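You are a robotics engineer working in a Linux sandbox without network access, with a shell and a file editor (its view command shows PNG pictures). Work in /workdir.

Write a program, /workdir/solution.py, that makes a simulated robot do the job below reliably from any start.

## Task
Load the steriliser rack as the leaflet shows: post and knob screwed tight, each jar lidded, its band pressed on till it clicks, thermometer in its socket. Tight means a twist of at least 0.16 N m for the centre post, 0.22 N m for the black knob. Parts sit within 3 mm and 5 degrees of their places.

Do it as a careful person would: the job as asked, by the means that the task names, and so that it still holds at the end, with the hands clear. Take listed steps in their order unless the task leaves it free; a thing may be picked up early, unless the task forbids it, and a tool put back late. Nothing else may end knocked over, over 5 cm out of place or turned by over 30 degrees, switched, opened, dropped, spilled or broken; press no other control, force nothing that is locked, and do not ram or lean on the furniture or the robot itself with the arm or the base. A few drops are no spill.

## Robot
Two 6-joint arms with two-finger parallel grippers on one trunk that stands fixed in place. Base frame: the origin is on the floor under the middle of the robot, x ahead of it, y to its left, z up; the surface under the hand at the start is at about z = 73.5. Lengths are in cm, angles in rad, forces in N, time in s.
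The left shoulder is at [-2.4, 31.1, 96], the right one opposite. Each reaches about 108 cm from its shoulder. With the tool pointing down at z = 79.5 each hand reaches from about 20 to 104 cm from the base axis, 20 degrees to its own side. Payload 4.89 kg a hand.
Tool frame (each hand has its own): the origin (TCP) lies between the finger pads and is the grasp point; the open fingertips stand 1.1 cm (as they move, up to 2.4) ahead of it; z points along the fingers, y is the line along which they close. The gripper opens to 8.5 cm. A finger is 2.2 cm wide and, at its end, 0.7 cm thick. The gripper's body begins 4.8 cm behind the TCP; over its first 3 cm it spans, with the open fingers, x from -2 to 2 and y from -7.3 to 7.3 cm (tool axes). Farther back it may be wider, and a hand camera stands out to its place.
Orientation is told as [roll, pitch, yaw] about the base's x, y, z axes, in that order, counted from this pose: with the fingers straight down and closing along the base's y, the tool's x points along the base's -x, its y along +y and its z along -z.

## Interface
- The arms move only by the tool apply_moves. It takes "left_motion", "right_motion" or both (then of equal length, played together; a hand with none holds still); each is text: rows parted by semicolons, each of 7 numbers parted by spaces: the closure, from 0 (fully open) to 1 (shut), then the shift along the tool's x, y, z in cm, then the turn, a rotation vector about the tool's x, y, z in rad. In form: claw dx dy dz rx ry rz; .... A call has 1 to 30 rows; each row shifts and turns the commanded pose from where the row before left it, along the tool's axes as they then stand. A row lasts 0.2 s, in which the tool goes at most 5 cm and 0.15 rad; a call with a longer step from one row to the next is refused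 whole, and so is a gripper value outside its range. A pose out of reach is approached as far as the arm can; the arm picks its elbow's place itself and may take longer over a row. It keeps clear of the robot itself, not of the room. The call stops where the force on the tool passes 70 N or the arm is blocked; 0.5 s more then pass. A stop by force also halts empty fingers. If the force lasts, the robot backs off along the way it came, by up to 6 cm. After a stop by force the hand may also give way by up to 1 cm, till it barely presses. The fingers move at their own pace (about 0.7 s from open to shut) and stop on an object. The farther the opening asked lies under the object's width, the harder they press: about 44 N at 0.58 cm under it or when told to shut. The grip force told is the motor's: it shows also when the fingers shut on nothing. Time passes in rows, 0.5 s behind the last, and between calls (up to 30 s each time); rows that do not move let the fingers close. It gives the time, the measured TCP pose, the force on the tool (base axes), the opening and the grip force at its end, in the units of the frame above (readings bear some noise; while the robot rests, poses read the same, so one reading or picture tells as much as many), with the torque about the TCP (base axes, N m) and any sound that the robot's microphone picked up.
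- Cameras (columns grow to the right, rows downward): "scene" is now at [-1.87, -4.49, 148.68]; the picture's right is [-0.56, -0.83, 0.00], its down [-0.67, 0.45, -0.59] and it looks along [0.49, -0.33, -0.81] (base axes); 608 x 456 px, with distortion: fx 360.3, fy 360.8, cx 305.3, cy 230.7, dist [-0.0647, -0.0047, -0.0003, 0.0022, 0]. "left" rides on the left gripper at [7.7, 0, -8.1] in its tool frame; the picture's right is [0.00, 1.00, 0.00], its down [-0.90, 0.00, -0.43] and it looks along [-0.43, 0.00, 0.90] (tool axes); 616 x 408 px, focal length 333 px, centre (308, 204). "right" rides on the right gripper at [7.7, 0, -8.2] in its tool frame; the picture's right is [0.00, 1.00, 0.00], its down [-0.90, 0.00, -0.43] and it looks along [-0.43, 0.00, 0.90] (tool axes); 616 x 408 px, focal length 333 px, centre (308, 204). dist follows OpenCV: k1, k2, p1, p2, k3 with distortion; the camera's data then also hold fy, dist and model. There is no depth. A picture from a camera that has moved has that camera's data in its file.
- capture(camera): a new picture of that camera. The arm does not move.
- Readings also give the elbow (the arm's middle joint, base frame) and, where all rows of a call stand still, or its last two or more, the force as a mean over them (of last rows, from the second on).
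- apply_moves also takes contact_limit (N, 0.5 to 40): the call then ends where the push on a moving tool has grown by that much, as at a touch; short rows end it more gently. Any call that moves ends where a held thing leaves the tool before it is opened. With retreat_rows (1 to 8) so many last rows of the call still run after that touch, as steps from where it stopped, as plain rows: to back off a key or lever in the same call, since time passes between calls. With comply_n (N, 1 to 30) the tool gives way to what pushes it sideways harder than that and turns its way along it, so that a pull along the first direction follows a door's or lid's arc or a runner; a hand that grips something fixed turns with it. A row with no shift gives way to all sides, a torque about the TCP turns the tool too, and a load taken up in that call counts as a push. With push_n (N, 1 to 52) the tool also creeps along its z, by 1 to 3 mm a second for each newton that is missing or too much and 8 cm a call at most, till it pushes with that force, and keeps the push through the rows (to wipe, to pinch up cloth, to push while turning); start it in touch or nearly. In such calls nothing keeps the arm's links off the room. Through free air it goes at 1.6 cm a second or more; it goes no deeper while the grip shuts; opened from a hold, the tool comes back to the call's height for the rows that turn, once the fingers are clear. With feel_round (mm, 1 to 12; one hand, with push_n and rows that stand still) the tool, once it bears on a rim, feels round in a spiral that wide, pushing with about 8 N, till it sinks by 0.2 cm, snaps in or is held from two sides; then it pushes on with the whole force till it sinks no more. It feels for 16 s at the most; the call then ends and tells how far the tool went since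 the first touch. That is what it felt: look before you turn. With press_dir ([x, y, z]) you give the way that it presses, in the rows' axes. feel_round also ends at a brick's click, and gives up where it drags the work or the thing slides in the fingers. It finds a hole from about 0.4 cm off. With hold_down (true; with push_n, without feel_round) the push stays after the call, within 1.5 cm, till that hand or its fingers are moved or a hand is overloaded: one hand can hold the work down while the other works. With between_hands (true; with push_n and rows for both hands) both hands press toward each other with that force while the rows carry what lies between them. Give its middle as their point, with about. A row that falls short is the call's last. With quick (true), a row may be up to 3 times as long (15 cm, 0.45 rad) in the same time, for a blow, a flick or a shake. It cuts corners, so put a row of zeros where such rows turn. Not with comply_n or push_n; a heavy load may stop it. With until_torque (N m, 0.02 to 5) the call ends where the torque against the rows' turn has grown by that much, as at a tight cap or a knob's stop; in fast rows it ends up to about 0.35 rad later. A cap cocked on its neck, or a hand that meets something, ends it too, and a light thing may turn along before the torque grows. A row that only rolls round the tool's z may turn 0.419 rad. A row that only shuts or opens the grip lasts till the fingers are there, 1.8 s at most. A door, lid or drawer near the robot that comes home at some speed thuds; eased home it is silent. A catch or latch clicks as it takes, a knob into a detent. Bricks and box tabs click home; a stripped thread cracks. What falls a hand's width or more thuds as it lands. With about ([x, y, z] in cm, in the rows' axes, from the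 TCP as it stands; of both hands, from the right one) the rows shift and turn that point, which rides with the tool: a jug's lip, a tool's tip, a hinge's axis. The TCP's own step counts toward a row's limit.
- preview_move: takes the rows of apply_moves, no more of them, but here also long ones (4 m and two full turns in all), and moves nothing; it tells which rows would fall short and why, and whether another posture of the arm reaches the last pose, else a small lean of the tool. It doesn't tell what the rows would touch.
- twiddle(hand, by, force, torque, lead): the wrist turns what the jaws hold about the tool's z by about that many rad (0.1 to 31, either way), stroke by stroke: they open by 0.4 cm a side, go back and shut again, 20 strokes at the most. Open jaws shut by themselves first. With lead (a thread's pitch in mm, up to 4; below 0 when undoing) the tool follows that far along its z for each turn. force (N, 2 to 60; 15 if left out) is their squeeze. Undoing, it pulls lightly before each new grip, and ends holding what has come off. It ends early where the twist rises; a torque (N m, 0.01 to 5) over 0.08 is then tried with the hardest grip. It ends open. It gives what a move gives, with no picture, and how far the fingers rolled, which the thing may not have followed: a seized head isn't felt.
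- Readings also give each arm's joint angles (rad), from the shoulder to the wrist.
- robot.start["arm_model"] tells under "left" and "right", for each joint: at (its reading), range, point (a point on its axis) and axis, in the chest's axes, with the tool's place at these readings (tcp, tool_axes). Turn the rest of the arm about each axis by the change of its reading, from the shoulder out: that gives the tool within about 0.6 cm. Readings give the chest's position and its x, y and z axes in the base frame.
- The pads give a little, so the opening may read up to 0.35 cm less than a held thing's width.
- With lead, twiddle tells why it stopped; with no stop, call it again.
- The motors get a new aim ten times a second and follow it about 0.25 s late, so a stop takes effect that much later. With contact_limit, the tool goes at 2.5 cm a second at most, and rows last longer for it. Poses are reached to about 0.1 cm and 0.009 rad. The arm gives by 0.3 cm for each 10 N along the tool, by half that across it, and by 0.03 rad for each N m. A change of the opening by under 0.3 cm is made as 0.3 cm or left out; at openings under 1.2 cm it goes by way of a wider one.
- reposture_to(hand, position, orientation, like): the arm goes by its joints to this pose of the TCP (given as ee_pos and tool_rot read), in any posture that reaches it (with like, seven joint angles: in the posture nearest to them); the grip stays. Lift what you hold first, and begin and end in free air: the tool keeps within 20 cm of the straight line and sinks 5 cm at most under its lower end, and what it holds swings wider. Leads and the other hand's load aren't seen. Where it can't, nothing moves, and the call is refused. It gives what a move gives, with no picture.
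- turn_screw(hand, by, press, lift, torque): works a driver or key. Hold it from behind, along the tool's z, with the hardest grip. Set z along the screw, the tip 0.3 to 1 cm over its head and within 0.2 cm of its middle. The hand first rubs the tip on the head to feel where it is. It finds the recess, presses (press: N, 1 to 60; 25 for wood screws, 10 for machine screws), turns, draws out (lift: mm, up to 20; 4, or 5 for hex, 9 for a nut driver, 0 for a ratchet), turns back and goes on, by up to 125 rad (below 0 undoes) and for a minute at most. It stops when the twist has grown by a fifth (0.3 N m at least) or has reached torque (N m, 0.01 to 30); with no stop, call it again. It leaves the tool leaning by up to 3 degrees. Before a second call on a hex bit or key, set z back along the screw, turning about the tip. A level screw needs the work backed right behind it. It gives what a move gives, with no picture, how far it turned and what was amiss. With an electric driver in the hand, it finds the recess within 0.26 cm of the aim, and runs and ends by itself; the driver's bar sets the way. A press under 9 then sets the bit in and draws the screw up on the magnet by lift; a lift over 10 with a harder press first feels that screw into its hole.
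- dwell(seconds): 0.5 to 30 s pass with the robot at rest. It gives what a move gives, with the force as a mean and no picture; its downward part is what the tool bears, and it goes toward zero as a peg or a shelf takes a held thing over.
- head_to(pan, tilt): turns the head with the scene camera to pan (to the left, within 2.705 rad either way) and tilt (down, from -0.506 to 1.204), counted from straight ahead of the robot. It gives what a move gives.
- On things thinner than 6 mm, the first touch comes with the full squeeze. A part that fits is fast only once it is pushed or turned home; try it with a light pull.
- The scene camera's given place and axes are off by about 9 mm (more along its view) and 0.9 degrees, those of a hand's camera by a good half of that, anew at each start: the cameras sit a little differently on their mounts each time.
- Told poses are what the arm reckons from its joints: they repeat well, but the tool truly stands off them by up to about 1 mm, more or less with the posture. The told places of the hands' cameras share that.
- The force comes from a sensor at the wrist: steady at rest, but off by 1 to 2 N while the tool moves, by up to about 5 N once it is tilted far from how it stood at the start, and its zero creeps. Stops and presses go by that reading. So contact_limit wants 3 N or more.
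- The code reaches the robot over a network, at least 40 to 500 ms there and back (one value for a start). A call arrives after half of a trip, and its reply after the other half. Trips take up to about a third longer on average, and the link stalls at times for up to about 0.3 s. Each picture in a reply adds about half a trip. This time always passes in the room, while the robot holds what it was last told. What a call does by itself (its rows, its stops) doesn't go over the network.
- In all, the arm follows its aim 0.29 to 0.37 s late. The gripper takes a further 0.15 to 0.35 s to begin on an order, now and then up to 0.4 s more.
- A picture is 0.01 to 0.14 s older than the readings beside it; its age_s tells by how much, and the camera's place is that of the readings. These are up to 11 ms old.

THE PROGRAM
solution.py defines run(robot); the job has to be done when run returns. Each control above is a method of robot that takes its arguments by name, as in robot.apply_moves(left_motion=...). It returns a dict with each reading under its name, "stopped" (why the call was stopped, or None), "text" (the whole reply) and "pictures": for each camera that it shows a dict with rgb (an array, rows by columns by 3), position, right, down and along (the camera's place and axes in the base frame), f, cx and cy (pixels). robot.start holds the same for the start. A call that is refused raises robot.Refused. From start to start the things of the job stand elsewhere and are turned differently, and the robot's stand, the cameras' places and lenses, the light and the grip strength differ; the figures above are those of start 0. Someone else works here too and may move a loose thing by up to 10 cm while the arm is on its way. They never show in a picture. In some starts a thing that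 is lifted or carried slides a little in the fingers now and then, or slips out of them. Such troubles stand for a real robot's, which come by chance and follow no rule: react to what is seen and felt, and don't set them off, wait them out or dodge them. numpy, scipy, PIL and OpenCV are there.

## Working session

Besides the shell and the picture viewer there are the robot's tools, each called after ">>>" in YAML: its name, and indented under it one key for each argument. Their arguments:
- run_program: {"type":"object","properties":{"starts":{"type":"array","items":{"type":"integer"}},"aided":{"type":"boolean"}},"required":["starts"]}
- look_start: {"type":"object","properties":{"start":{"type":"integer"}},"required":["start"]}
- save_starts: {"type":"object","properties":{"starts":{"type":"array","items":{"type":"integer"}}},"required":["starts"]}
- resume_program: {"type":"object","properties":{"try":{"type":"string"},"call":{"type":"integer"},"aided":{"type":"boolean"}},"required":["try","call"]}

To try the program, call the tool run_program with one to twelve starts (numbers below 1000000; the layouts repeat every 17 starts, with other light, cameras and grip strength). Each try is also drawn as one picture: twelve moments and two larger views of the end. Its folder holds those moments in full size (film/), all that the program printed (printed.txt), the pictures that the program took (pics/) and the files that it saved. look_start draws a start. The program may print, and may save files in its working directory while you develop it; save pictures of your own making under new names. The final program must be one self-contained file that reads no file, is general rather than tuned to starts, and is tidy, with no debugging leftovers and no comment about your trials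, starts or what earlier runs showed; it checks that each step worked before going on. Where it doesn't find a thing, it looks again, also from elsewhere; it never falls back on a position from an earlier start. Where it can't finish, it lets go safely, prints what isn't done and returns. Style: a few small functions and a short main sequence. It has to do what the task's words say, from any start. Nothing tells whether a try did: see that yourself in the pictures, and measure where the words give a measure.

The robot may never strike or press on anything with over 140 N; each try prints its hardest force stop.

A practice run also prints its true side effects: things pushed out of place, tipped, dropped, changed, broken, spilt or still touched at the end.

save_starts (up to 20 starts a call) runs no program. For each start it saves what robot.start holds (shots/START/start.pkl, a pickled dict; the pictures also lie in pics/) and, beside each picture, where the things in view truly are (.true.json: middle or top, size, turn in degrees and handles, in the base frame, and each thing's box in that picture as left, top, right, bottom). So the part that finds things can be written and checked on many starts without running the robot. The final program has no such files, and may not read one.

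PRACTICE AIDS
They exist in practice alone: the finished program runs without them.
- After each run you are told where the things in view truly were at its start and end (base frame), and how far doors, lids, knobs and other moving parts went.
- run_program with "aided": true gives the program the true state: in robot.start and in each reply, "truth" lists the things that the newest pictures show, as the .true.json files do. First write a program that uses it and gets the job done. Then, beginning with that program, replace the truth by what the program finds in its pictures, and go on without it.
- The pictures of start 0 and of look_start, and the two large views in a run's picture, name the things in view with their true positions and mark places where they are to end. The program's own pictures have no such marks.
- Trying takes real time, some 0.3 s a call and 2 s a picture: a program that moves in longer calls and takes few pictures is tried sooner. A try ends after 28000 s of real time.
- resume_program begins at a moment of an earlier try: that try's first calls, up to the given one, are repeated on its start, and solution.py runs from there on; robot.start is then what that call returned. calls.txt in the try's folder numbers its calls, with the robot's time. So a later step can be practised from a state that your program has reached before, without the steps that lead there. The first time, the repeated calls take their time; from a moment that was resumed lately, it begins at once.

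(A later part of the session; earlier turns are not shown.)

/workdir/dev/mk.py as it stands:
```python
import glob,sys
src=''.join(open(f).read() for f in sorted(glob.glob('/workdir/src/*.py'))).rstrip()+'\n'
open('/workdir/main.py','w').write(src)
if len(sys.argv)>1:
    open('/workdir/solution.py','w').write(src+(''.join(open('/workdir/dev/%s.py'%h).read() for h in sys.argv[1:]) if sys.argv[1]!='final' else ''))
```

```bash
cd /workdir && for f in src/g_carry.py src/h_task.py; do echo "#### $f"; cat $f; done
```

```text
#### src/g_carry.py
# ---------------------------------------------------------------- taking and setting down

GRIPS = {POST: [Grip(6.3, 2.6, 0.9, (0,))],
         JAR: [Grip(4.8, 5.75, 1.15)],
         LID: [Grip(2.3, 1.77, 0.72, ledge=1.33)],
         BAND: [Grip(0.9, 5.6, 0.65)],
         STAR: [Grip(1.7, 2.52, 0.95, turns=tuple(FIFTHS), ledge=0.5)],
         KNOB: [Grip(1.2, 3.31, 0.8, (0,))],
         THERMOMETER: [Grip(12.68, 3.55, 0.9, (0.74,), (0,))],
         POST_DOWN: [Grip(5.5, 2.6, 0.9, (0.95,), (0,))],
         JAR_DOWN: [Grip(4.2, 5.75, 1.15, (0.95,), (0,))],
         LID_DOWN: [Grip(0.7, 4.85, 1.4, (0.95,), (0,))],
         BAND_OVER: [Grip(0.8, 5.65, 1.1, (0.95,), (0,))]}


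@dataclass
class Load:
    """A part in the fingers."""
    thing: Thing
    grip: Grip
    origin: np.ndarray  # the tool's pose where it was taken
    held: np.ndarray    # its pose in the tool's frame

    def hanging(self, tool):
        return tool[2, 3] - carry(tool @ self.held, self.thing.kind.body)[:, 2].min()


def expect(condition, trouble):
    if not condition:
        raise Mishap(trouble)


def relocate(views, thing):
    """Measures a thing anew. One that seemed fallen may stand, and the thermometer may lie the other way round."""
    forms = [thing]
    if thing.kind is THERMOMETER:
        stem = frame(carry(thing.pose, np.array([[0, 0, 6]]))[0])
        forms.append(Thing(THERMOMETER, stem @ frame(yaw=np.pi) @ inv(stem) @ thing.pose))
    if thing.kind.upright:
        forms.append(Thing(thing.kind.upright, frame((*thing.middle(), TABLE + thing.kind.upright.rest[0]))))
    seen, score = best(measure(views, form, 0.6) for form in forms)
    expect(score > seen.kind.sure, 'it is not where it was')
    thing.kind, thing.pose, thing.propped = seen.kind, seen.pose, seen.propped


def inspect(hand, thing):
    """Measures a thing from three sides; gives the pictures."""
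    x, y = thing.middle()
    views = overview(hand, [(max(x - 4, 40), y - 14), (max(x - 4, 40), y + 14), (min(x + 15, 72), y)], 42)
    relocate(views, thing)
    return views


def grasp(hand, thing, grip, like):
    """Comes down on a thing and shuts the fingers on it, turned as near to the pose `like` as can be."""
    tool = min(grasps(thing, grip, pitch_of(like)), key=lambda pose: norm((pose - like)[:3, :3]))
    hand.trim(raised(tool, (hand.pose - tool)[2, 3]))
    hand.feel(tool, step=0.25)
    hand.trim(tool)
    expect(norm((hand.pose - tool)[:3, 3]) < 0.3, 'the fingers met something')
    hand.open(grip.width - 0.72)
    held = inv(hand.pose) @ thing.pose
    held[1, 3] -= (held @ frame((0, 0, grip.height)))[1, 3]
    hand.load = Load(thing, grip, hand.pose, held)
    expect(hand.holds(), 'the fingers missed it')


def take(hand, scene, option, views):
    """Corrects a planned grip by a close picture, takes the part and lifts it."""
    expect(option, 'there is no way to take it')
    _, _, planned, thing, grip = option
    hand.open(grip.opening)
    above = raised(planned, 7)
    expect(hand.move(*route(hand, scene, above)) and hand.feel(above, step=1), 'the way to it is not free')
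    if views is not None:
        relocate([*views, hand.look()], thing)
    grasp(hand, thing, grip, planned)
    hand.play(hand.rows([raised(hand.pose, 4)], 1))
    expect(hand.holds(), 'it slipped')


def bring(hand, scene, target, turns):
    """Carries the load to above a target; gives the turn of the part that suits the hand."""
    load = hand.load
    others = scene.points(without=load.thing)
    option = first_in_reach(hand, scene, ranked(placings(target, load.held, turns), load.grip.opening, others))
    expect(option, 'its place is out of reach')
    path = route(hand, scene, option[2], load.hanging(option[2]))
    hand.move(*path)
    arrived = norm((hand.pose - path[-1])[:3, 3]) < 1
    expect(arrived, 'the way to its place is not free' if hand.holds() else 'it slipped')
    return inv(target) @ option[2] @ load.held


def lower(hand, tool, hover, search=3):
    """Lowers the load to a tool pose, feeling round if it lands early; true if it got there.

    `hover` is how far above that pose the load can first meet something.
    A part that finds no lower place and is only a little high has slid in the fingers.
    """
    force = 3.5 if hand.load.thing.kind is THERMOMETER else 5
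    if not hand.feel(raised(tool, hover + 0.6), step=1):
        return False
    hand.trim(raised(tool, hover + 0.6))
    hand.feel(raised(tool, -0.4), force, 0.2)
    landed = hand.pose
    if landed[2, 3] > tool[2, 3] + 0.25 and hand.holds():
        hand.push(force + 1, feel_round=search, press_dir=list(-hand.pose[2, :3]))
        if hand.pose[2, 3] > landed[2, 3] - 0.2:
            hand.move(landed)
    return hand.pose[2, 3] < tool[2, 3] + 0.9


def is_enclosed(hand):
    """Whether the stem in the fingers is held from both sides."""
    start, middle = hand.pose, raised(hand.pose, 0.5)
    torques = []
    for side in (-0.4, 0.4):
        hand.play(hand.rows([middle @ frame((0, side, 0))], 0.2))
        torques.append(hand.torque @ np.cross(middle[:3, 1], [0, 0, 1]))
    hand.play(hand.rows([middle], 0.2))
    hand.feel(start, 3.5, 0.2)
    return torques[0] - torques[1] > 0.15


def aim(view, load, target):
    """The tool pose that sets the load at a target. The star is measured, as it may turn in the fingers."""
    if load.thing.kind is STAR:
        held = view.tool @ load.held
        pose, score = fit([view], STAR, held, (0.2, 0.2, 0.2, 0, 0, 0.06))
        if score > STAR.sure:
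            load.held = load.held @ frame(yaw=heading(inv(held) @ pose))
    return target @ inv(load.held)


def set_in(hand, scene, seat, hover, turns):
    """Brings the load into a seat, which is given in the rack's frame, and lets it go.

    A part that slips right over its seat may drop into it, so the caller checks the seat in any case.
    """
    load, kind, rack = hand.load, hand.load.thing.kind, scene.rack
    seat = seat @ bring(hand, scene, rack @ seat, turns)
    above = hand.pose
    for search in (3, 5, 7):
        view = hand.look()
        if kind is not THERMOMETER:
            expect(find_rack([view], scene) and apart(rack, scene.rack) < 1, 'the rack is not where it was')
        down = hand.holds() and lower(hand, aim(view, load, scene.rack @ seat), hover, search)
        if not hand.holds():
            print(f'{kind.name}: it slipped over its place')
            return release(hand)
        if down and kind is STAR:
            tool = aim(hand.look(), load, scene.rack @ seat)
            hand.trim(frame((hand.pose - tool)[:3, 3]) @ tool)
        if down and (kind is not THERMOMETER or is_enclosed(hand)):
            return release(hand)
        hand.move(raised(hand.pose, hover), above)
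    raise Mishap('it does not go in')


def release(hand):
    hand.open(max(hand.width, hand.load.grip.width if hand.load else 0) + 1.3)
    hand.load = None


def withdraw(hand):
    goal = raised(hand.pose, np.clip(HIGH - hand.pose[2, 3], 0, 7))
    hand.move(goal) or hand.move(goal)


def let_go(hand, scene):
    """Puts what the fingers hold back where it came from, and lifts the hand clear."""
    if hand.load and hand.holds():
        origin = hand.load.origin
        if apart(hand.pose, origin) > 1:
            hand.move(*route(hand, scene, origin, hand.load.hanging(hand.pose)))
        lower(hand, origin, 1)
    release(hand)
    withdraw(hand)


def touch(hand, scene, spot, width):
    """Sets the fingertips down on a spot of the rack; gives how far above it they landed."""
    tools = [tool_pose(carry(scene.rack, spot[None])[0] + [0, 0, fingertip(width) + 1], yaw) for yaw in ROUND]
    option = first_in_reach(hand, scene, ranked(tools, width, scene.points()))
    expect(option and hand.move(*route(hand, scene, option[2])), 'the fingers cannot get to it')
    hand.open(width)
    hand.feel(option[2], 5)
    hand.trim(option[2])
    hand.feel(raised(option[2], -1.6), 5, 0.2)
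    return hand.pose[2, 3] - option[2][2, 3] + 1


def is_handy(hand, scene, spot, turns):
    """Whether the hand can freely lay its load at a spot and, if it lies on its side there, take it again."""
    load, grip = hand.load, GRIPS[hand.load.thing.kind][0]
    ways = [placings(spot, load.held, turns)]
    if lean(spot) > 1:
        ways.append(grasps(Thing(load.thing.kind, spot), grip, grip.pitches[0]))
    best = [ranked(tools, grip.opening, scene.points(without=load.thing))[:1] for tools in ways]
    return all(way and way[0][1] > 1 and first_in_reach(hand, scene, way) for way in best)


def free_spot(hand, scene, pitch, turns):
    """A pose on the table, with room around it, where the load can be laid at a pitch."""
    thing = hand.load.thing
    others = scene.points(without=thing)[:, :2]
    middles = [scene.front(), scene.rack[1, 3]] - np.array(list(product(range(22, 39, 4), range(-40, 41, 4))))
    room = np.array([min(norm(others - middle, axis=1).min(), scene.inland(*middle)) for middle in middles])
    order = np.argsort(0.03 * norm(middles - hand.pose[:2, 3], axis=1) - np.minimum(room, 18))
    for index, yaw in product(order, (0, 0.8, -0.8, 1.6, -1.6)):
        body = carry(frame(yaw=yaw, pitch=pitch), thing.kind.body)
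        spot = frame((*middles[index] - body.mean(0)[:2], TABLE - body[:, 2].min()), yaw, pitch)
        if room[index] > np.ptp(body[:, :2], axis=0).max() / 2 + 1.5 and is_handy(hand, scene, spot, turns):
            return spot
    raise Mishap('there is no room to lay it down')


def lay_free(hand, scene, pitch):
    """Lays the load on a free spot of the table, at a pitch."""
    thing = hand.load.thing
    turns = (0,) if np.sin(pitch) > 0.1 else ROUND
    spot = free_spot(hand, scene, pitch, turns)
    tool = spot @ bring(hand, scene, spot, turns) @ inv(hand.load.held)
    hand.feel(raised(tool, 1.5), 5, 1)
    hand.feel(raised(tool, -0.3), 4, 0.2)
    thing.pose = spot
    release(hand)
    withdraw(hand)


def move_free(hand, scene, thing, views):
    """Moves a part that lies awkwardly to a free spot."""
    kind, grip = thing.kind, GRIPS[thing.kind][0]
    turns = (0, np.pi) if thing.propped or np.sin(kind.rest[1]) > 0.1 else tuple(ROUND)
    grips = [Grip(grip.height, grip.width, reach, turns=turns) for reach in (0.7, 0.3)]
    if kind is THERMOMETER:
        grips += [Grip(height, 0.5, 0.6, turns=turns) for height in (9.3, 7)]
    take(hand, scene, choose(hand, scene, [thing], grips), views)
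    lay_free(hand, scene, kind.rest[1])


def is_awkward(option):
    return not option or option[1] < 0.15 or option[3].propped


def stand_up(hand, scene, thing):
    """Brings a fallen part upright, a quarter turn at a time."""
    views = inspect(hand, thing)
    if lean(thing.pose) > 1 and is_awkward(choose(hand, scene, [thing], GRIPS[thing.kind])):
        move_free(hand, scene, thing, views)
        views = inspect(hand, thing)
    while lean(thing.pose) > 1:
        take(hand, scene, choose(hand, scene, [thing], GRIPS[thing.kind]), views)
        lay_free(hand, scene, max(lean(thing.pose) - np.pi / 2, 0))
        views = None
    if thing.kind.upright:
        thing.kind, thing.pose = thing.kind.upright, frame((*thing.middle(), TABLE))


#### src/h_task.py
# ---------------------------------------------------------------- the steps

def fetch(hand, scene, kind, seat, hover, turns=ROUND):
    """Takes a part of a kind and sets it in its seat."""
    scene.wanted = kind
    for thing in scene.fallen(kind):
        stand_up(hand, scene, thing)
    expect(scene.of(kind), 'it is not to be seen')
    for moved in (False, True):
        views = inspect(hand, scene.of(kind)[0]) if kind in (POST, KNOB, THERMOMETER) else []
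        if kind is POST and scene.of(kind)[0].pose[2, 3] > TABLE + 0.6:
            find_block(views, scene, scene.of(kind)[0])
        option = choose(hand, scene, scene.of(kind), GRIPS[kind], scene.rack @ seat, turns)
        if moved or kind not in (KNOB, THERMOMETER) or not is_awkward(option):
            break
        move_free(hand, scene, scene.of(kind)[0], views)
    take(hand, scene, option, views)
    set_in(hand, scene, seat, hover, turns)
    scene.loose.remove(option[3])


def sight(hand, scene, kind, seat):
    """Looks at a part that was let go, if need be from other places; gives it, and whether it sits well."""
    withdraw(hand)
    target = scene.rack @ seat
    x, y, _ = target[:3, 3]
    look, doubt = (DIAL, 0.5) if kind is THERMOMETER else (kind, 0.2)
    for spots in ([], [(x - 4, y - 4), (x - 4, y + 4)]):
        views = overview(hand, spots, 42) or [hand.look()]
        pose, score = fit(views, look, target, (doubt, doubt, 0, 0, 0, 0.05 * (kind is STAR)))
        if score > look.sure and apart(pose, target) < 2.2 * doubt and abs(heading(inv(target) @ pose)) < 0.065:
            return Thing(kind, pose), True
    expect(look is kind and score > look.sure and apart(pose, target) < 2, 'it is not in its place')
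    return Thing(kind, pose), False


def put(hand, scene, kind, seat, hover, turns=ROUND):
    """Brings a part into its seat, and sets it in anew if it sits askew."""
    fetch(hand, scene, kind, seat, hover, turns)
    for tries_left in (2, 1, 0):
        thing, sits = sight(hand, scene, kind, seat)
        if sits:
            return scene.loaded.append(Thing(kind, inv(scene.rack) @ thing.pose))
        if tries_left:
            take(hand, scene, choose(hand, scene, [thing], GRIPS[kind]), [])
            set_in(hand, scene, seat, hover, turns)
    raise Unfinished(f'the {kind.name} sits askew')


def screw(hand, scene, kind, start, end, hover, torque):
    """Sets a part on the thread in the rack's middle, at height `start`, and turns it down tight to `end`."""
    fetch(hand, scene, kind, frame((0, 0, start)), hover)
    grasp(hand, Thing(kind, scene.rack @ frame((0, 0, start))), GRIPS[kind][0], hand.pose)
    scene.loaded.append(Thing(kind, frame((0, 0, end))))
    tight = any(hand.twiddle(torque) for _ in range(6))
    release(hand)
    if not tight or abs(touch(hand, scene, np.array([0, 0, end + kind.body[:, 2].max()]), 0)) > 0.3:
        raise Unfinished(f'the {kind.name} is not screwed home')
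    withdraw(hand)


def press(hand, scene, band):
    """Presses a band down with both fingertips till it clicks."""
    hand.clicked = False
    expect(touch(hand, scene, band.pose[:3, 3] + [0, 0, 1.6], 3.8) > -0.5, 'it is not on its jar')
    for force in (25, 38, 52):
        if not hand.clicked:
            hand.push(force)
    expect(hand.clicked, 'it does not click')
    withdraw(hand)


def insert_thermometer(hand, scene):
    """Measures the rack anew at its socket and puts the thermometer in."""
    x, y, _ = carry(scene.rack, SOCKET[None])[0]
    expect(find_rack(overview(hand, [(x - 3, y - 6), (x - 3, y + 6)], 42), scene), 'the rack is not to be seen')
    put(hand, scene, THERMOMETER, frame(SOCKET), 4.9)


def uncover(hand, scene):
    """Moves the thermometer away if it lies on another part."""
    for thermometer in scene.of(THERMOMETER):
        stem = carry(thermometer.pose, np.linspace((0, 0, 0), (0, 0, 12), 13))
        if any(norm((stem - thing.pose[:3, 3])[:, :2], axis=1).min() < 3 for thing in scene.of(LID) + scene.of(BAND)):
            move_free(hand, scene, thermometer, inspect(hand, thermometer))


def steps(scene):
    """The leaflet's steps in their order, each as a name and a function of the hand and the scene."""
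    yield 'post', partial(screw, kind=POST, start=1.7, end=1.2, hover=1.6, torque=0.22)
    for pocket in POCKETS:
        yield 'jar', partial(put, kind=JAR, seat=frame(pocket), hover=3)
    yield 'lid', uncover
    for jar in scene.racked(JAR):
        yield 'lid', partial(put, kind=LID, seat=raised(jar.pose, 6.77), hover=1.3)
    for lid in scene.racked(LID):
        yield 'band', partial(put, kind=BAND, seat=raised(lid.pose, 0.31), hover=1.7)
        yield 'band', partial(press, band=scene.loaded[-1])
    yield 'star', partial(put, kind=STAR, seat=frame((0, 0, 9.7)), hover=4.8, turns=FIFTHS)
    yield 'knob', partial(screw, kind=KNOB, start=13.0, end=12.3, hover=1.5, torque=0.29)
    yield 'thermometer', insert_thermometer


def persist(hand, scene, name, step):
    """Does a step; after a mishap it lets go, looks at the table again and starts anew."""
    for _ in range(8):
        try:
            return step(hand, scene)
        except (Mishap, hand.robot.Refused) as trouble:
            print(f'{name}: {trouble}')
            let_go(hand, scene)
            survey(hand, scene)
    raise Unfinished(f'the {name} is not in its place')


def run(robot):
    idle, hand, scene = Hand(robot, 'left'), Hand(robot, 'right'), Scene()
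    idle.move(tool_pose((*idle.pose[:2, 3], 113)), tool_pose((38, 40, 113)))
    try:
        first_survey(hand, scene)
        for name, step in steps(scene):
            persist(hand, scene, name, step)
        print('The rack is loaded.')
    except Unfinished as trouble:
        missing = [kind.name for kind in PARTS if len(scene.racked(kind)) < kind.count]
        print(f'Not done: {trouble}. Still to be loaded: {", ".join(missing)}.')
    hand.move(raised(hand.pose, max(HIGH - hand.pose[2, 3], 0)))
```

```bash
cd /workdir && for f in dev/fc.py dev/t_f2.py dev/un.py dev/lg.py dev/ed.py dev/exp.py dev/hook.py; do echo "#### $f"; cat $f; done
```

```text
#### dev/fc.py
"""Fallen cases: (tag, form, true middle, groups of views)."""
from un import *
import cases as C, lg
def all_cases():
    out=[]
    for run,form,c,w,first in (('037_start131',POST_DOWN,(65.8,-60,75),3.9,74),('037_start129',JAR_DOWN,(78.5,-34.1,76.4),7.05,257)):
        corr,sc=calib(run); ns=numbers(run); i=ns.index(first)
        for k in range(3):
            sc=calib(run)[1]
            if form is JAR_DOWN: sc.loaded=[Thing(POST,frame((0,0,1.2)))]+[Thing(JAR,frame(p)) for p in POCKETS[:4]]
            out.append((run[4:],form,np.array(c),[pic(run,n,w,corr) for n in ns[i+6*k:i+6*k+6]],sc))
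    for run,name,yaw,g in C.CASES:
        if name not in ('jar','post'): continue
        for a,b in g:
            vs=C.views(run,a,b); sc=Scene(); r=[t for v in C.views(run,0,999) for t in lg.tr(v,RACK)][0]['centre']; sc.rack=frame((r[0],r[1],TABLE))
            find_easels(C.views(run,0,24)[:6],sc)
            out.append((run[4:]+':%d'%a,C.DOWN[name],(C.true(run,name,yaw,g)@C.DOWN[name].half())[:3,3],vs,sc))
    return out
if __name__=='__main__':
    L=[]; seen=set()
    for tag,form,c,vs,sc in all_cases():
        key=tag.split(':')[0]
        if key in seen or len(vs)<4: continue
        seen.add(key)
        v=min(vs,key=lambda v:norm(v.pixels(c[None])[0]-[308,150]))
        L+=[crop(v,c,110,2),crop(v,c,110,2,GREY if form is POST_DOWN else FILLING),crop(v,c,110,2,WIRE if form is POST_DOWN else CHERRY)]
    grid(L,6)
#### dev/t_f2.py
from un import *
import cases as C
from multiprocessing import Pool
cv2.setNumThreads(1)
K={k.name:k for k in PARTS}
def report(tag,vs,sc,kind,c):
    t=time.time(); sc.wanted=None; find_parts(vs,sc); sc.loose=[x for x in sc.loose if x.kind is not kind or norm(x.middle()-c)>4]
    forms=[f for f in FALLEN if f.upright is kind]
    R=[(th,s) for th,s in sightings(vs,sc,forms,7) if sc.has_room(th)]
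    T=[(th,s) for th,s in R if norm((th.pose@th.kind.half())[:2,3]-c)<1.5]; F=[(th,s) for th,s in R if norm((th.pose@th.kind.half())[:2,3]-c)>4]
    f=lambda p:'%s%s %.2f (sure %.2f) lean %.0f'%((p[0].pose@p[0].kind.half())[:3,3].round(1),'P'*p[0].propped,p[1],p[0].kind.sure,np.degrees(lean(p[0].pose)))
    return f"{tag:22} true {f(T[0]) if T else None} | false {f(F[0]) if F else None} {time.time()-t:.0f}s"
def one(job):
    if job[0]=='un':
        _,run,kind,c,w,g=job; corr,sc=calib(run); kind=K[kind]
        if kind is JAR: sc.loaded=[Thing(POST,frame((0,0,1.2)))]+[Thing(JAR,frame(p)) for p in POCKETS[:4]]
        return report(run[4:]+' '+kind.name,[pic(run,n,w,corr) for n in g],sc,kind,np.array(c))
    _,run,name,yaw,g,(a,b)=job; vs=C.views(run,a,b); first=C.views(run,0,24)[:6]
    corr=None; sc=Scene(); r=[t for v in first+vs for t in tr(v,RACK)][0]['centre']; sc.rack=frame((r[0],r[1],TABLE)); find_easels(vs,sc)
    k=K[name]; c=(C.true(run,name,yaw,g)@C.DOWN[name].half())[:2,3]
    return report(run[4:]+' '+name,vs,sc,k,c)
if __name__=='__main__':
    J=[]
    ns=numbers('037_start131'); J+=[('un','037_start131','post',(65.8,-60),3.9,ns[16+6*k:22+6*k]) for k in range(3)]
    ns=numbers('037_start129'); i=ns.index(257); J+=[('un','037_start129','jar',(78.5,-34.1),7.05,ns[i+6*k:i+6+6*k]) for k in range(3)]
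    J+=[('ai',run,name,yaw,g,ab) for run,name,yaw,g in C.CASES for ab in g if ab[1]-ab[0]>12]
    with Pool(2) as p:
        for o in p.imap(one,J): print(o,flush=True)
#### dev/un.py
"""Offline access to the pictures of unaided runs."""
import sys,os,glob; sys.path.insert(0,'/workdir/dev')
from off import *
def numbers(run): return sorted(int(f.split('/')[-1][:3]) for f in glob.glob(f'/workdir/runs/{run}/pics/*_right.png'))[1:]
def pic(run,n,w,corr=(np.eye(4),np.eye(4))):
    b=f'/workdir/runs/{run}/pics/%03d_right'%n
    p=json.load(open(b+'.json')); p['rgb']=cv2.imread(b+'.png')[:,:,::-1]
    v=View(p,None,w,*corr); v.tool=v.told@inv(CAM); v.tool[:3,3]=v.told[:3,3]-v.tool[:3,:3]@CAMERA; v.n=n
    return v
def calib(run):
    f=f'/workdir/tmp/cal_{run}.pkl'
    if not os.path.exists(f):
        ns=numbers(run)
        views=[pic(run,n,8.53) for n in ns[:6]]; close=[pic(run,n,8.53) for n in ns[6:12]]
        corr,rack=calibrate(close+views,turned_to_socket(close,scan(views,PLATE)[0][0]))
        sc=Scene(); sc.rack=rack; find_easels([pic(run,n,8.53,corr) for n in ns[:6]],sc)
        pickle.dump((corr,rack,[t.pose for t in sc.fixed]),open(f,'wb'))
    corr,rack,E=pickle.load(open(f,'rb')); sc=Scene(); sc.rack=rack; sc.fixed=[Thing(EASEL,p) for p in E]
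    return corr,sc
def crop(v,p,size=100,z=3,mask=None):
    c=v.pixels(np.array([p],float))[0]
    if not(10<c[0]<606 and 10<c[1]<398): return None
    im=v.picture['rgb'][:,:,::-1].copy() if mask is None else cv2.cvtColor((np.nan_to_num(v.masks[mask],nan=.3)*255).astype(np.uint8),cv2.COLOR_GRAY2BGR)
    return cv2.resize(cv2.getRectSubPix(im,(size,size),(float(c[0]),float(c[1]))),None,fx=z,fy=z,interpolation=cv2.INTER_CUBIC)
#### dev/lg.py
import sys,json,os; sys.path.insert(0,'/workdir/dev')
from off import *
def load(run):
    V={};F=[]
    for l in open(f'/workdir/runs/{run}/views.jsonl'):
        d=json.loads(l)
        if 'fit' in d: F.append(d); continue
        p=d['picture']; p['rgb']=cv2.imread(f'/workdir/runs/{run}/v%03d.png'%d['n'])[:,:,::-1]
        v=View(p,np.array(d['tool']),d['width'],np.array(d.get('offset',np.eye(4))),np.array(d['mount'])); v.truth=d['truth']; v.who=d['who']; v.n=d['n']; V[d['n']]=v
    return V,F
def tr(v,kind): return [t for t in v.truth if NAMES[kind.name] in t['name']]
def crop(v,p,size=100,z=3):
    c=v.pixels(np.array([p],float))[0]
    if not(20<c[0]<596 and 20<c[1]<388): return None
    im=cv2.getRectSubPix(v.picture['rgb'][:,:,::-1].copy(),(size,size),(float(c[0]),float(c[1])))
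    return cv2.resize(im,None,fx=z,fy=z,interpolation=cv2.INTER_CUBIC)
#### dev/ed.py
def sub(p,a,b):
    p='/workdir/'+(p if '/' in p else 'src/'+p); s=open(p).read(); assert s.count(a)>=1,(p,a); open(p,'w').write(s.replace(a,b))
def cut(p,start,end,new):
    p='/workdir/'+(p if '/' in p else 'src/'+p); s=open(p).read(); i=s.index(start); j=s.index(end,i+1) if end else len(s); open(p,'w').write(s[:i]+new+s[j:])
#### dev/exp.py

def _tip(hand, scene, kind, down, pitches, rnd):
    g = GRIPS[down][0]
    things = scene.of(kind)
    for i, pitch in enumerate(pitches):
        grips = [Grip(g.height, g.width, g.reach, (-0.62,), tuple(ROUND) if i == 0 else (0,))]
        option = choose(hand, scene, things, grips)
        expect(option, 'no tipping grip')
        thing = option[3]; things = [thing]
        if i == 0: home = thing.middle()
        take(hand, scene, option, [] if i == 0 and kind is not POST else None)
        if i == 0:
            hand.load.held = hand.load.held @ frame(yaw=heading(hand.load.origin) - heading(thing.pose))
        thing.kind = down
        keep = GRIPS[down]
        if i + 1 < len(pitches): GRIPS[down] = [Grip(g.height, g.width, g.reach, (-0.62,), (0,))]
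        try: lay_free(hand, scene, pitch)
        finally: GRIPS[down] = keep
    pitch = down.rest[1]; thing.pose = frame((*thing.pose[:2, 3], TABLE + down.rest[0]), heading(thing.pose), pitch)
    take(hand, scene, choose(hand, scene, [thing], [Grip(g.height, g.width, 0.7, (0,), (0, np.pi))]), inspect(hand, thing))
    yaw = rnd.uniform(-3, 3); body = carry(frame(yaw=yaw, pitch=pitch), kind.body)
    spot = frame((*(home if kind is not POST else thing.middle()) - body.mean(0)[:2], TABLE - body[:, 2].min()), yaw, pitch)
    tool = spot @ bring(hand, scene, spot, (0,)) @ inv(hand.load.held)
    hand.feel(raised(tool, 1.5), 5, 1); hand.feel(raised(tool, -0.3), 4, 0.2)
    thing.pose = spot; release(hand); withdraw(hand)
    _say('   TIPPED', kind.name, _r(thing.middle()), heading(thing.pose), lean(thing.pose))
    return thing

def steps(scene):
    rnd = np.random.default_rng(int(abs(scene.rack[0, 3]) * 1000))
    def job(hand, scene, kind, down, pitches):
        try:
            if kind is POST: find_block(inspect(hand, scene.of(POST)[0]), scene, scene.of(POST)[0])
            _tip(hand, scene, kind, down, pitches, rnd)
        except Mishap as m: print('tipping', kind.name, m); let_go(hand, scene)
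        scene.wanted = kind
        survey(hand, scene)
        print(kind.name, 'fallen seen:', [_r(t.middle(), 1) for t in scene.fallen(kind)])
    def right(hand, scene, kind):
        expect(len(scene.of(kind) + scene.fallen(kind)) == kind.count, 'not seen')
        for thing in scene.fallen(kind):
            stand_up(hand, scene, thing)
            if kind is not POST: take(hand, scene, choose(hand, scene, [thing], GRIPS[kind]), []); let_go(hand, scene)
            print(kind.name, 'stood up')
    for todo in [(BAND, BAND_OVER, [np.pi / 2, np.pi]), (LID, LID_DOWN, [1.9]), (JAR, JAR_DOWN, [np.pi / 2]), (POST, POST_DOWN, [np.pi / 2])]:
        yield ('tip', job, *todo)
        yield (todo[0].name, right, todo[0])
    yield 'post', screw, POST, 1.7, 1.2, 1.6, 0.22
#### dev/hook.py


# ---- development logging
import json as _json, sys as _sys, time as _time, traceback as _tb
_log = open('log.txt', 'w'); _pics = open('views.jsonl', 'w'); _T0 = _time.time(); _S = {'n': 0, 'pic': 0, 'truth': [], 'hand': None}
_STD = ('clock', 'left_', 'right_', 'chest', 'head pan', 'left joints', 'right joints', 'truth')
_NAMES = {'rack': 'steriliser', 'post': 'centre post', 'jar': 'jar of', 'lid': 'glass lid', 'band': 'brass band', 'star': 'star', 'knob': 'knob', 'thermometer': 'thermo'}
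def _say(*a): print(*a, file=_log, flush=True)
def _r(v, n=2): return '[' + ' '.join(f'{x:.{n}f}' for x in v) + ']'
def _who(): return '<'.join(f.name for f in _tb.extract_stack()[-3:-8:-1] if f.name not in ('play', 'call', '_wrapped', '<lambda>'))[:40]
class _Robot:
    def __init__(s, r): s._r = r; s.start = r.start; s.Refused = r.Refused
    def __getattr__(s, name):
        def call(**kw):
            _S['n'] += 1
            try: res = getattr(s._r, name)(**kw)
            except s.Refused as e:
                _say(_S['n'], name, 'REFUSED', str(e)[:200]); raise
            if name == 'capture':
                _S['truth'] = res.get('truth', [])
            elif name == 'preview_move':
                if 'every row is in reach' not in res['text']: _say(_S['n'], 'preview:', res['text'][:160].replace('\n', ' '))
            else:
                h = 'left' if 'left_motion' in kw else 'right'
                extra = [l[:230 if 'stopped in row' not in l else 75] for l in res['text'].split('\n') if l and not l.startswith(_STD) and 'stops so far' not in l]
                opts = {k: v for k, v in kw.items() if 'motion' not in k and k not in ('press_dir', 'hand')}
                _say(_S['n'], _who(), opts or '', _r(res[h + '_ee_pos']), _r(res[h + '_tool_rot']), 'F', _r(res[h + '_ft_force'], 0), 'w', res[h + '_width'], round(res[h + '_grasp_force']), 't%.0f/%.0f' % (res['clock'], _time.time() - _T0), *extra)
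            return res
        return call
_look = Hand.look
def _newlook(s):
    v = _look(s); _S['pic'] += 1; v.n = _S['n']; v.truth = _S['truth']
    cv2.imwrite('v%03d.png' % _S['n'], v.picture['rgb'][:, :, ::-1])
    print(_json.dumps({'n': _S['n'], 'who': _who(), 'tool': s.pose.tolist(), 'width': s.width, 'mount': s.corrections[1].tolist(), 'offset': s.corrections[0].tolist(), 'truth': v.truth,
                       'picture': {k: np.asarray(x).tolist() for k, x in v.picture.items() if k != 'rgb'}}), file=_pics, flush=True)
    return v
Hand.look = _newlook
_fit = fit
def fit(views, kind, pose, spread, about=None):
    p, sc = _fit(views, kind, pose, spread, about)
    who = _who()
    if 'find_parts' not in who and 'calibrate' not in who:
        c = p[:3, 3] + p[:3, 2] * kind.body[:, 2].max() / 2
        T = [t for t in getattr(views[-1], 'truth', []) if _NAMES[kind.name] in t['name']]
        t = min(T, key=lambda t: norm(c - t['centre'])) if T else None
        _say('   fit', kind.name, who, 'v%d' % getattr(views[-1], 'n', 0), _r(p[:3, 3]), 'lean %.1f' % np.degrees(lean(p)), 'moved', _r((p - pose)[:3, 3]), 'score %.2f' % sc,
             *(['err', _r(c - t['centre']), 'tilt', t['tilt']] if t else []))
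        print(_json.dumps({'fit': kind.name, 'who': who, 'views': [getattr(v, 'n', 0) for v in views], 'from': pose.tolist(), 'pose': p.tolist(), 'score': float(sc)}), file=_pics, flush=True)
    return p, sc
_find_parts = find_parts
def find_parts(views, scene):
    _find_parts(views, scene)
    _say('   parts', *[t.kind.name + '!' * (t.kind in FALLEN) + _r(t.middle(), 1) for t in scene.loose], 'rack', _r(scene.rack[:3, 3]), round(heading(scene.rack), 3))
_choose = choose
def choose(*a, **k):
    o = _choose(*a, **k)
    _say('   choose', o and (o[3].kind.name, 'cost %.2f gap %.2f' % o[:2], _r(o[2][:3, 3]), 'yaw %.2f' % heading(o[2]), 'sin pitch %.2f' % o[2][2, 0], o[4].height, o[4].reach))
    return o
_persist = persist
def persist(hand, scene, name, step, *arguments):
    _say('==', name, getattr(step, 'func', step).__name__)
    return _persist(hand, scene, name, step, *arguments)
_expect = expect
def expect(condition, trouble):
    if not condition: _say('!! MISHAP', trouble)
    _expect(condition, trouble)
_run = run
def run(robot):
    try: _run(_Robot(robot))
    except Exception:
        _say(_tb.format_exc()); raise
    print('calls', _S['n'], 'real %.0f s' % (_time.time() - _T0))
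```

```bash
cd /workdir && cat dev/off.py dev/cases.py && python dev/mk.py && time python dev/fc.py && ls -la tmp/m.png
```

```text
import sys,json,pickle,time; sys.path.insert(0,'/workdir')
import numpy as np, cv2
import main as M
from main import *
CAM=np.eye(4); CAM[:3,:3]=np.array([[0,1,0],[-0.9028,0,-0.43],[-0.43,0,0.9028]]).T; CAM[:3,3]=[7.7,0,-8.15]
def view(f,mount=np.eye(4),w=None):
    d=pickle.load(open(f,'rb')); p=d['pictures']['right']
    v=View(p,None,w or d.get('right_width',8.53),np.eye(4),mount)
    v.tool=v.told@inv(CAM)
    if 'right_ee_pos' in d:
        r=d['right_tool_rot']; v.tool=frame(d['right_ee_pos'],r[2],r[1],r[0])@np.diag([-1.,1,-1,1])
    v.d=d
    return v
NAMES={'rack':'steriliser','post':'centre post','jar':'jar of','lid':'glass lid','band':'brass band','star':'star','knob':'knob','thermometer':'thermo','block':'block','easel':'leaflet'}
def truth(s,kind):
    out=[]
    for t in json.load(open(f'/workdir/data/{s}/truth.json')):
        if NAMES[kind.name] in t['name'] and not any(norm(np.subtract(t['centre'],o['centre']))<1 for o in out): out.append(t)
    return out
def draw(v,kind,pose,size=140,z=3,mask=None):
    im=v.picture['rgb'][:,:,::-1].copy() if mask is None else cv2.cvtColor((np.nan_to_num(v.masks[mask],nan=.3)*255).astype(np.uint8),cv2.COLOR_GRAY2BGR)
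    P=np.vstack([carry(pose,i) for c,i,o in probes(kind,pose,v.pose[:3,3],0)]); uv=v.pixels(P)
    c=((uv.max(0)+uv.min(0))/2).astype(int); im=cv2.getRectSubPix(im,(size+1,size+1),(float(c[0]),float(c[1]))); im=cv2.resize(im,None,fx=z,fy=z,interpolation=cv2.INTER_CUBIC)
    for u in (uv-c+size//2+.5)*z-.5: cv2.circle(im,tuple(np.round(u*4).astype(int)),4,(255,255,0),-1,cv2.LINE_AA,2)
    return im
def grid(L,n,f='tmp/m.png'):
    L=list(L)
    while len(L)%n: L.append(L[0]*0)
    cv2.imwrite('/workdir/'+f,np.vstack([np.hstack(L[i:i+n]) for i in range(0,len(L),n)]))
import sys; sys.path.insert(0,'/workdir/dev')
from lg import *
_R={}
def views(run,a,b):
    if run not in _R: _R[run]=load(run)[0]
    return [v for n,v in _R[run].items() if a<=n<=b]
# run, name, yaw of axis, groups
CASES=[('019_start18','jar',0,[(64,70)]),
('019_start25','jar',0,[(66,73),(214,231),(234,254)]),
('018_start23','jar',-1.95+np.pi,[(97,114),(211,231),(236,254),(259,276)]),
('017_start3','jar',-0.45+np.pi,[(145,165),(242,260),(265,282)]),
('019_start25','lid',0,[(99,106),(198,204),(214,231),(234,254)]),
('019_start25','band',0,[(156,162),(214,231),(234,254)]),
('019_start41','band',0,[(291,308),(311,331)]),
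('018_start18','band',0,[(404,421),(472,492),(529,547),(557,574)]),
('019_start31','post',-2.35+np.pi,[(190,196),(241,258),(261,281)])]
DOWN={'jar':JAR_DOWN,'lid':LID_DOWN,'band':BAND_OVER,'post':POST_DOWN}
def true(run,name,yaw,g):
    k=DOWN[name]
    if run=='018_start18': c=np.array([54.2,6.1,74.3])
    else: c=np.array([t['centre'] for v in views(run,g[0][0],g[-1][1]) for t in tr(v,k) if t['tilt']>80 and t['centre'][2]>73][0])
    return frame(c,yaw,k.rest[1])@frame((0,0,-k.body[:,2].max()/2))
-rw-r--r-- 1 agent agent 871498 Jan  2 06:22 tmp/m.png
real	0m46.326s
user	0m45.348s
sys	0m0.576s
```

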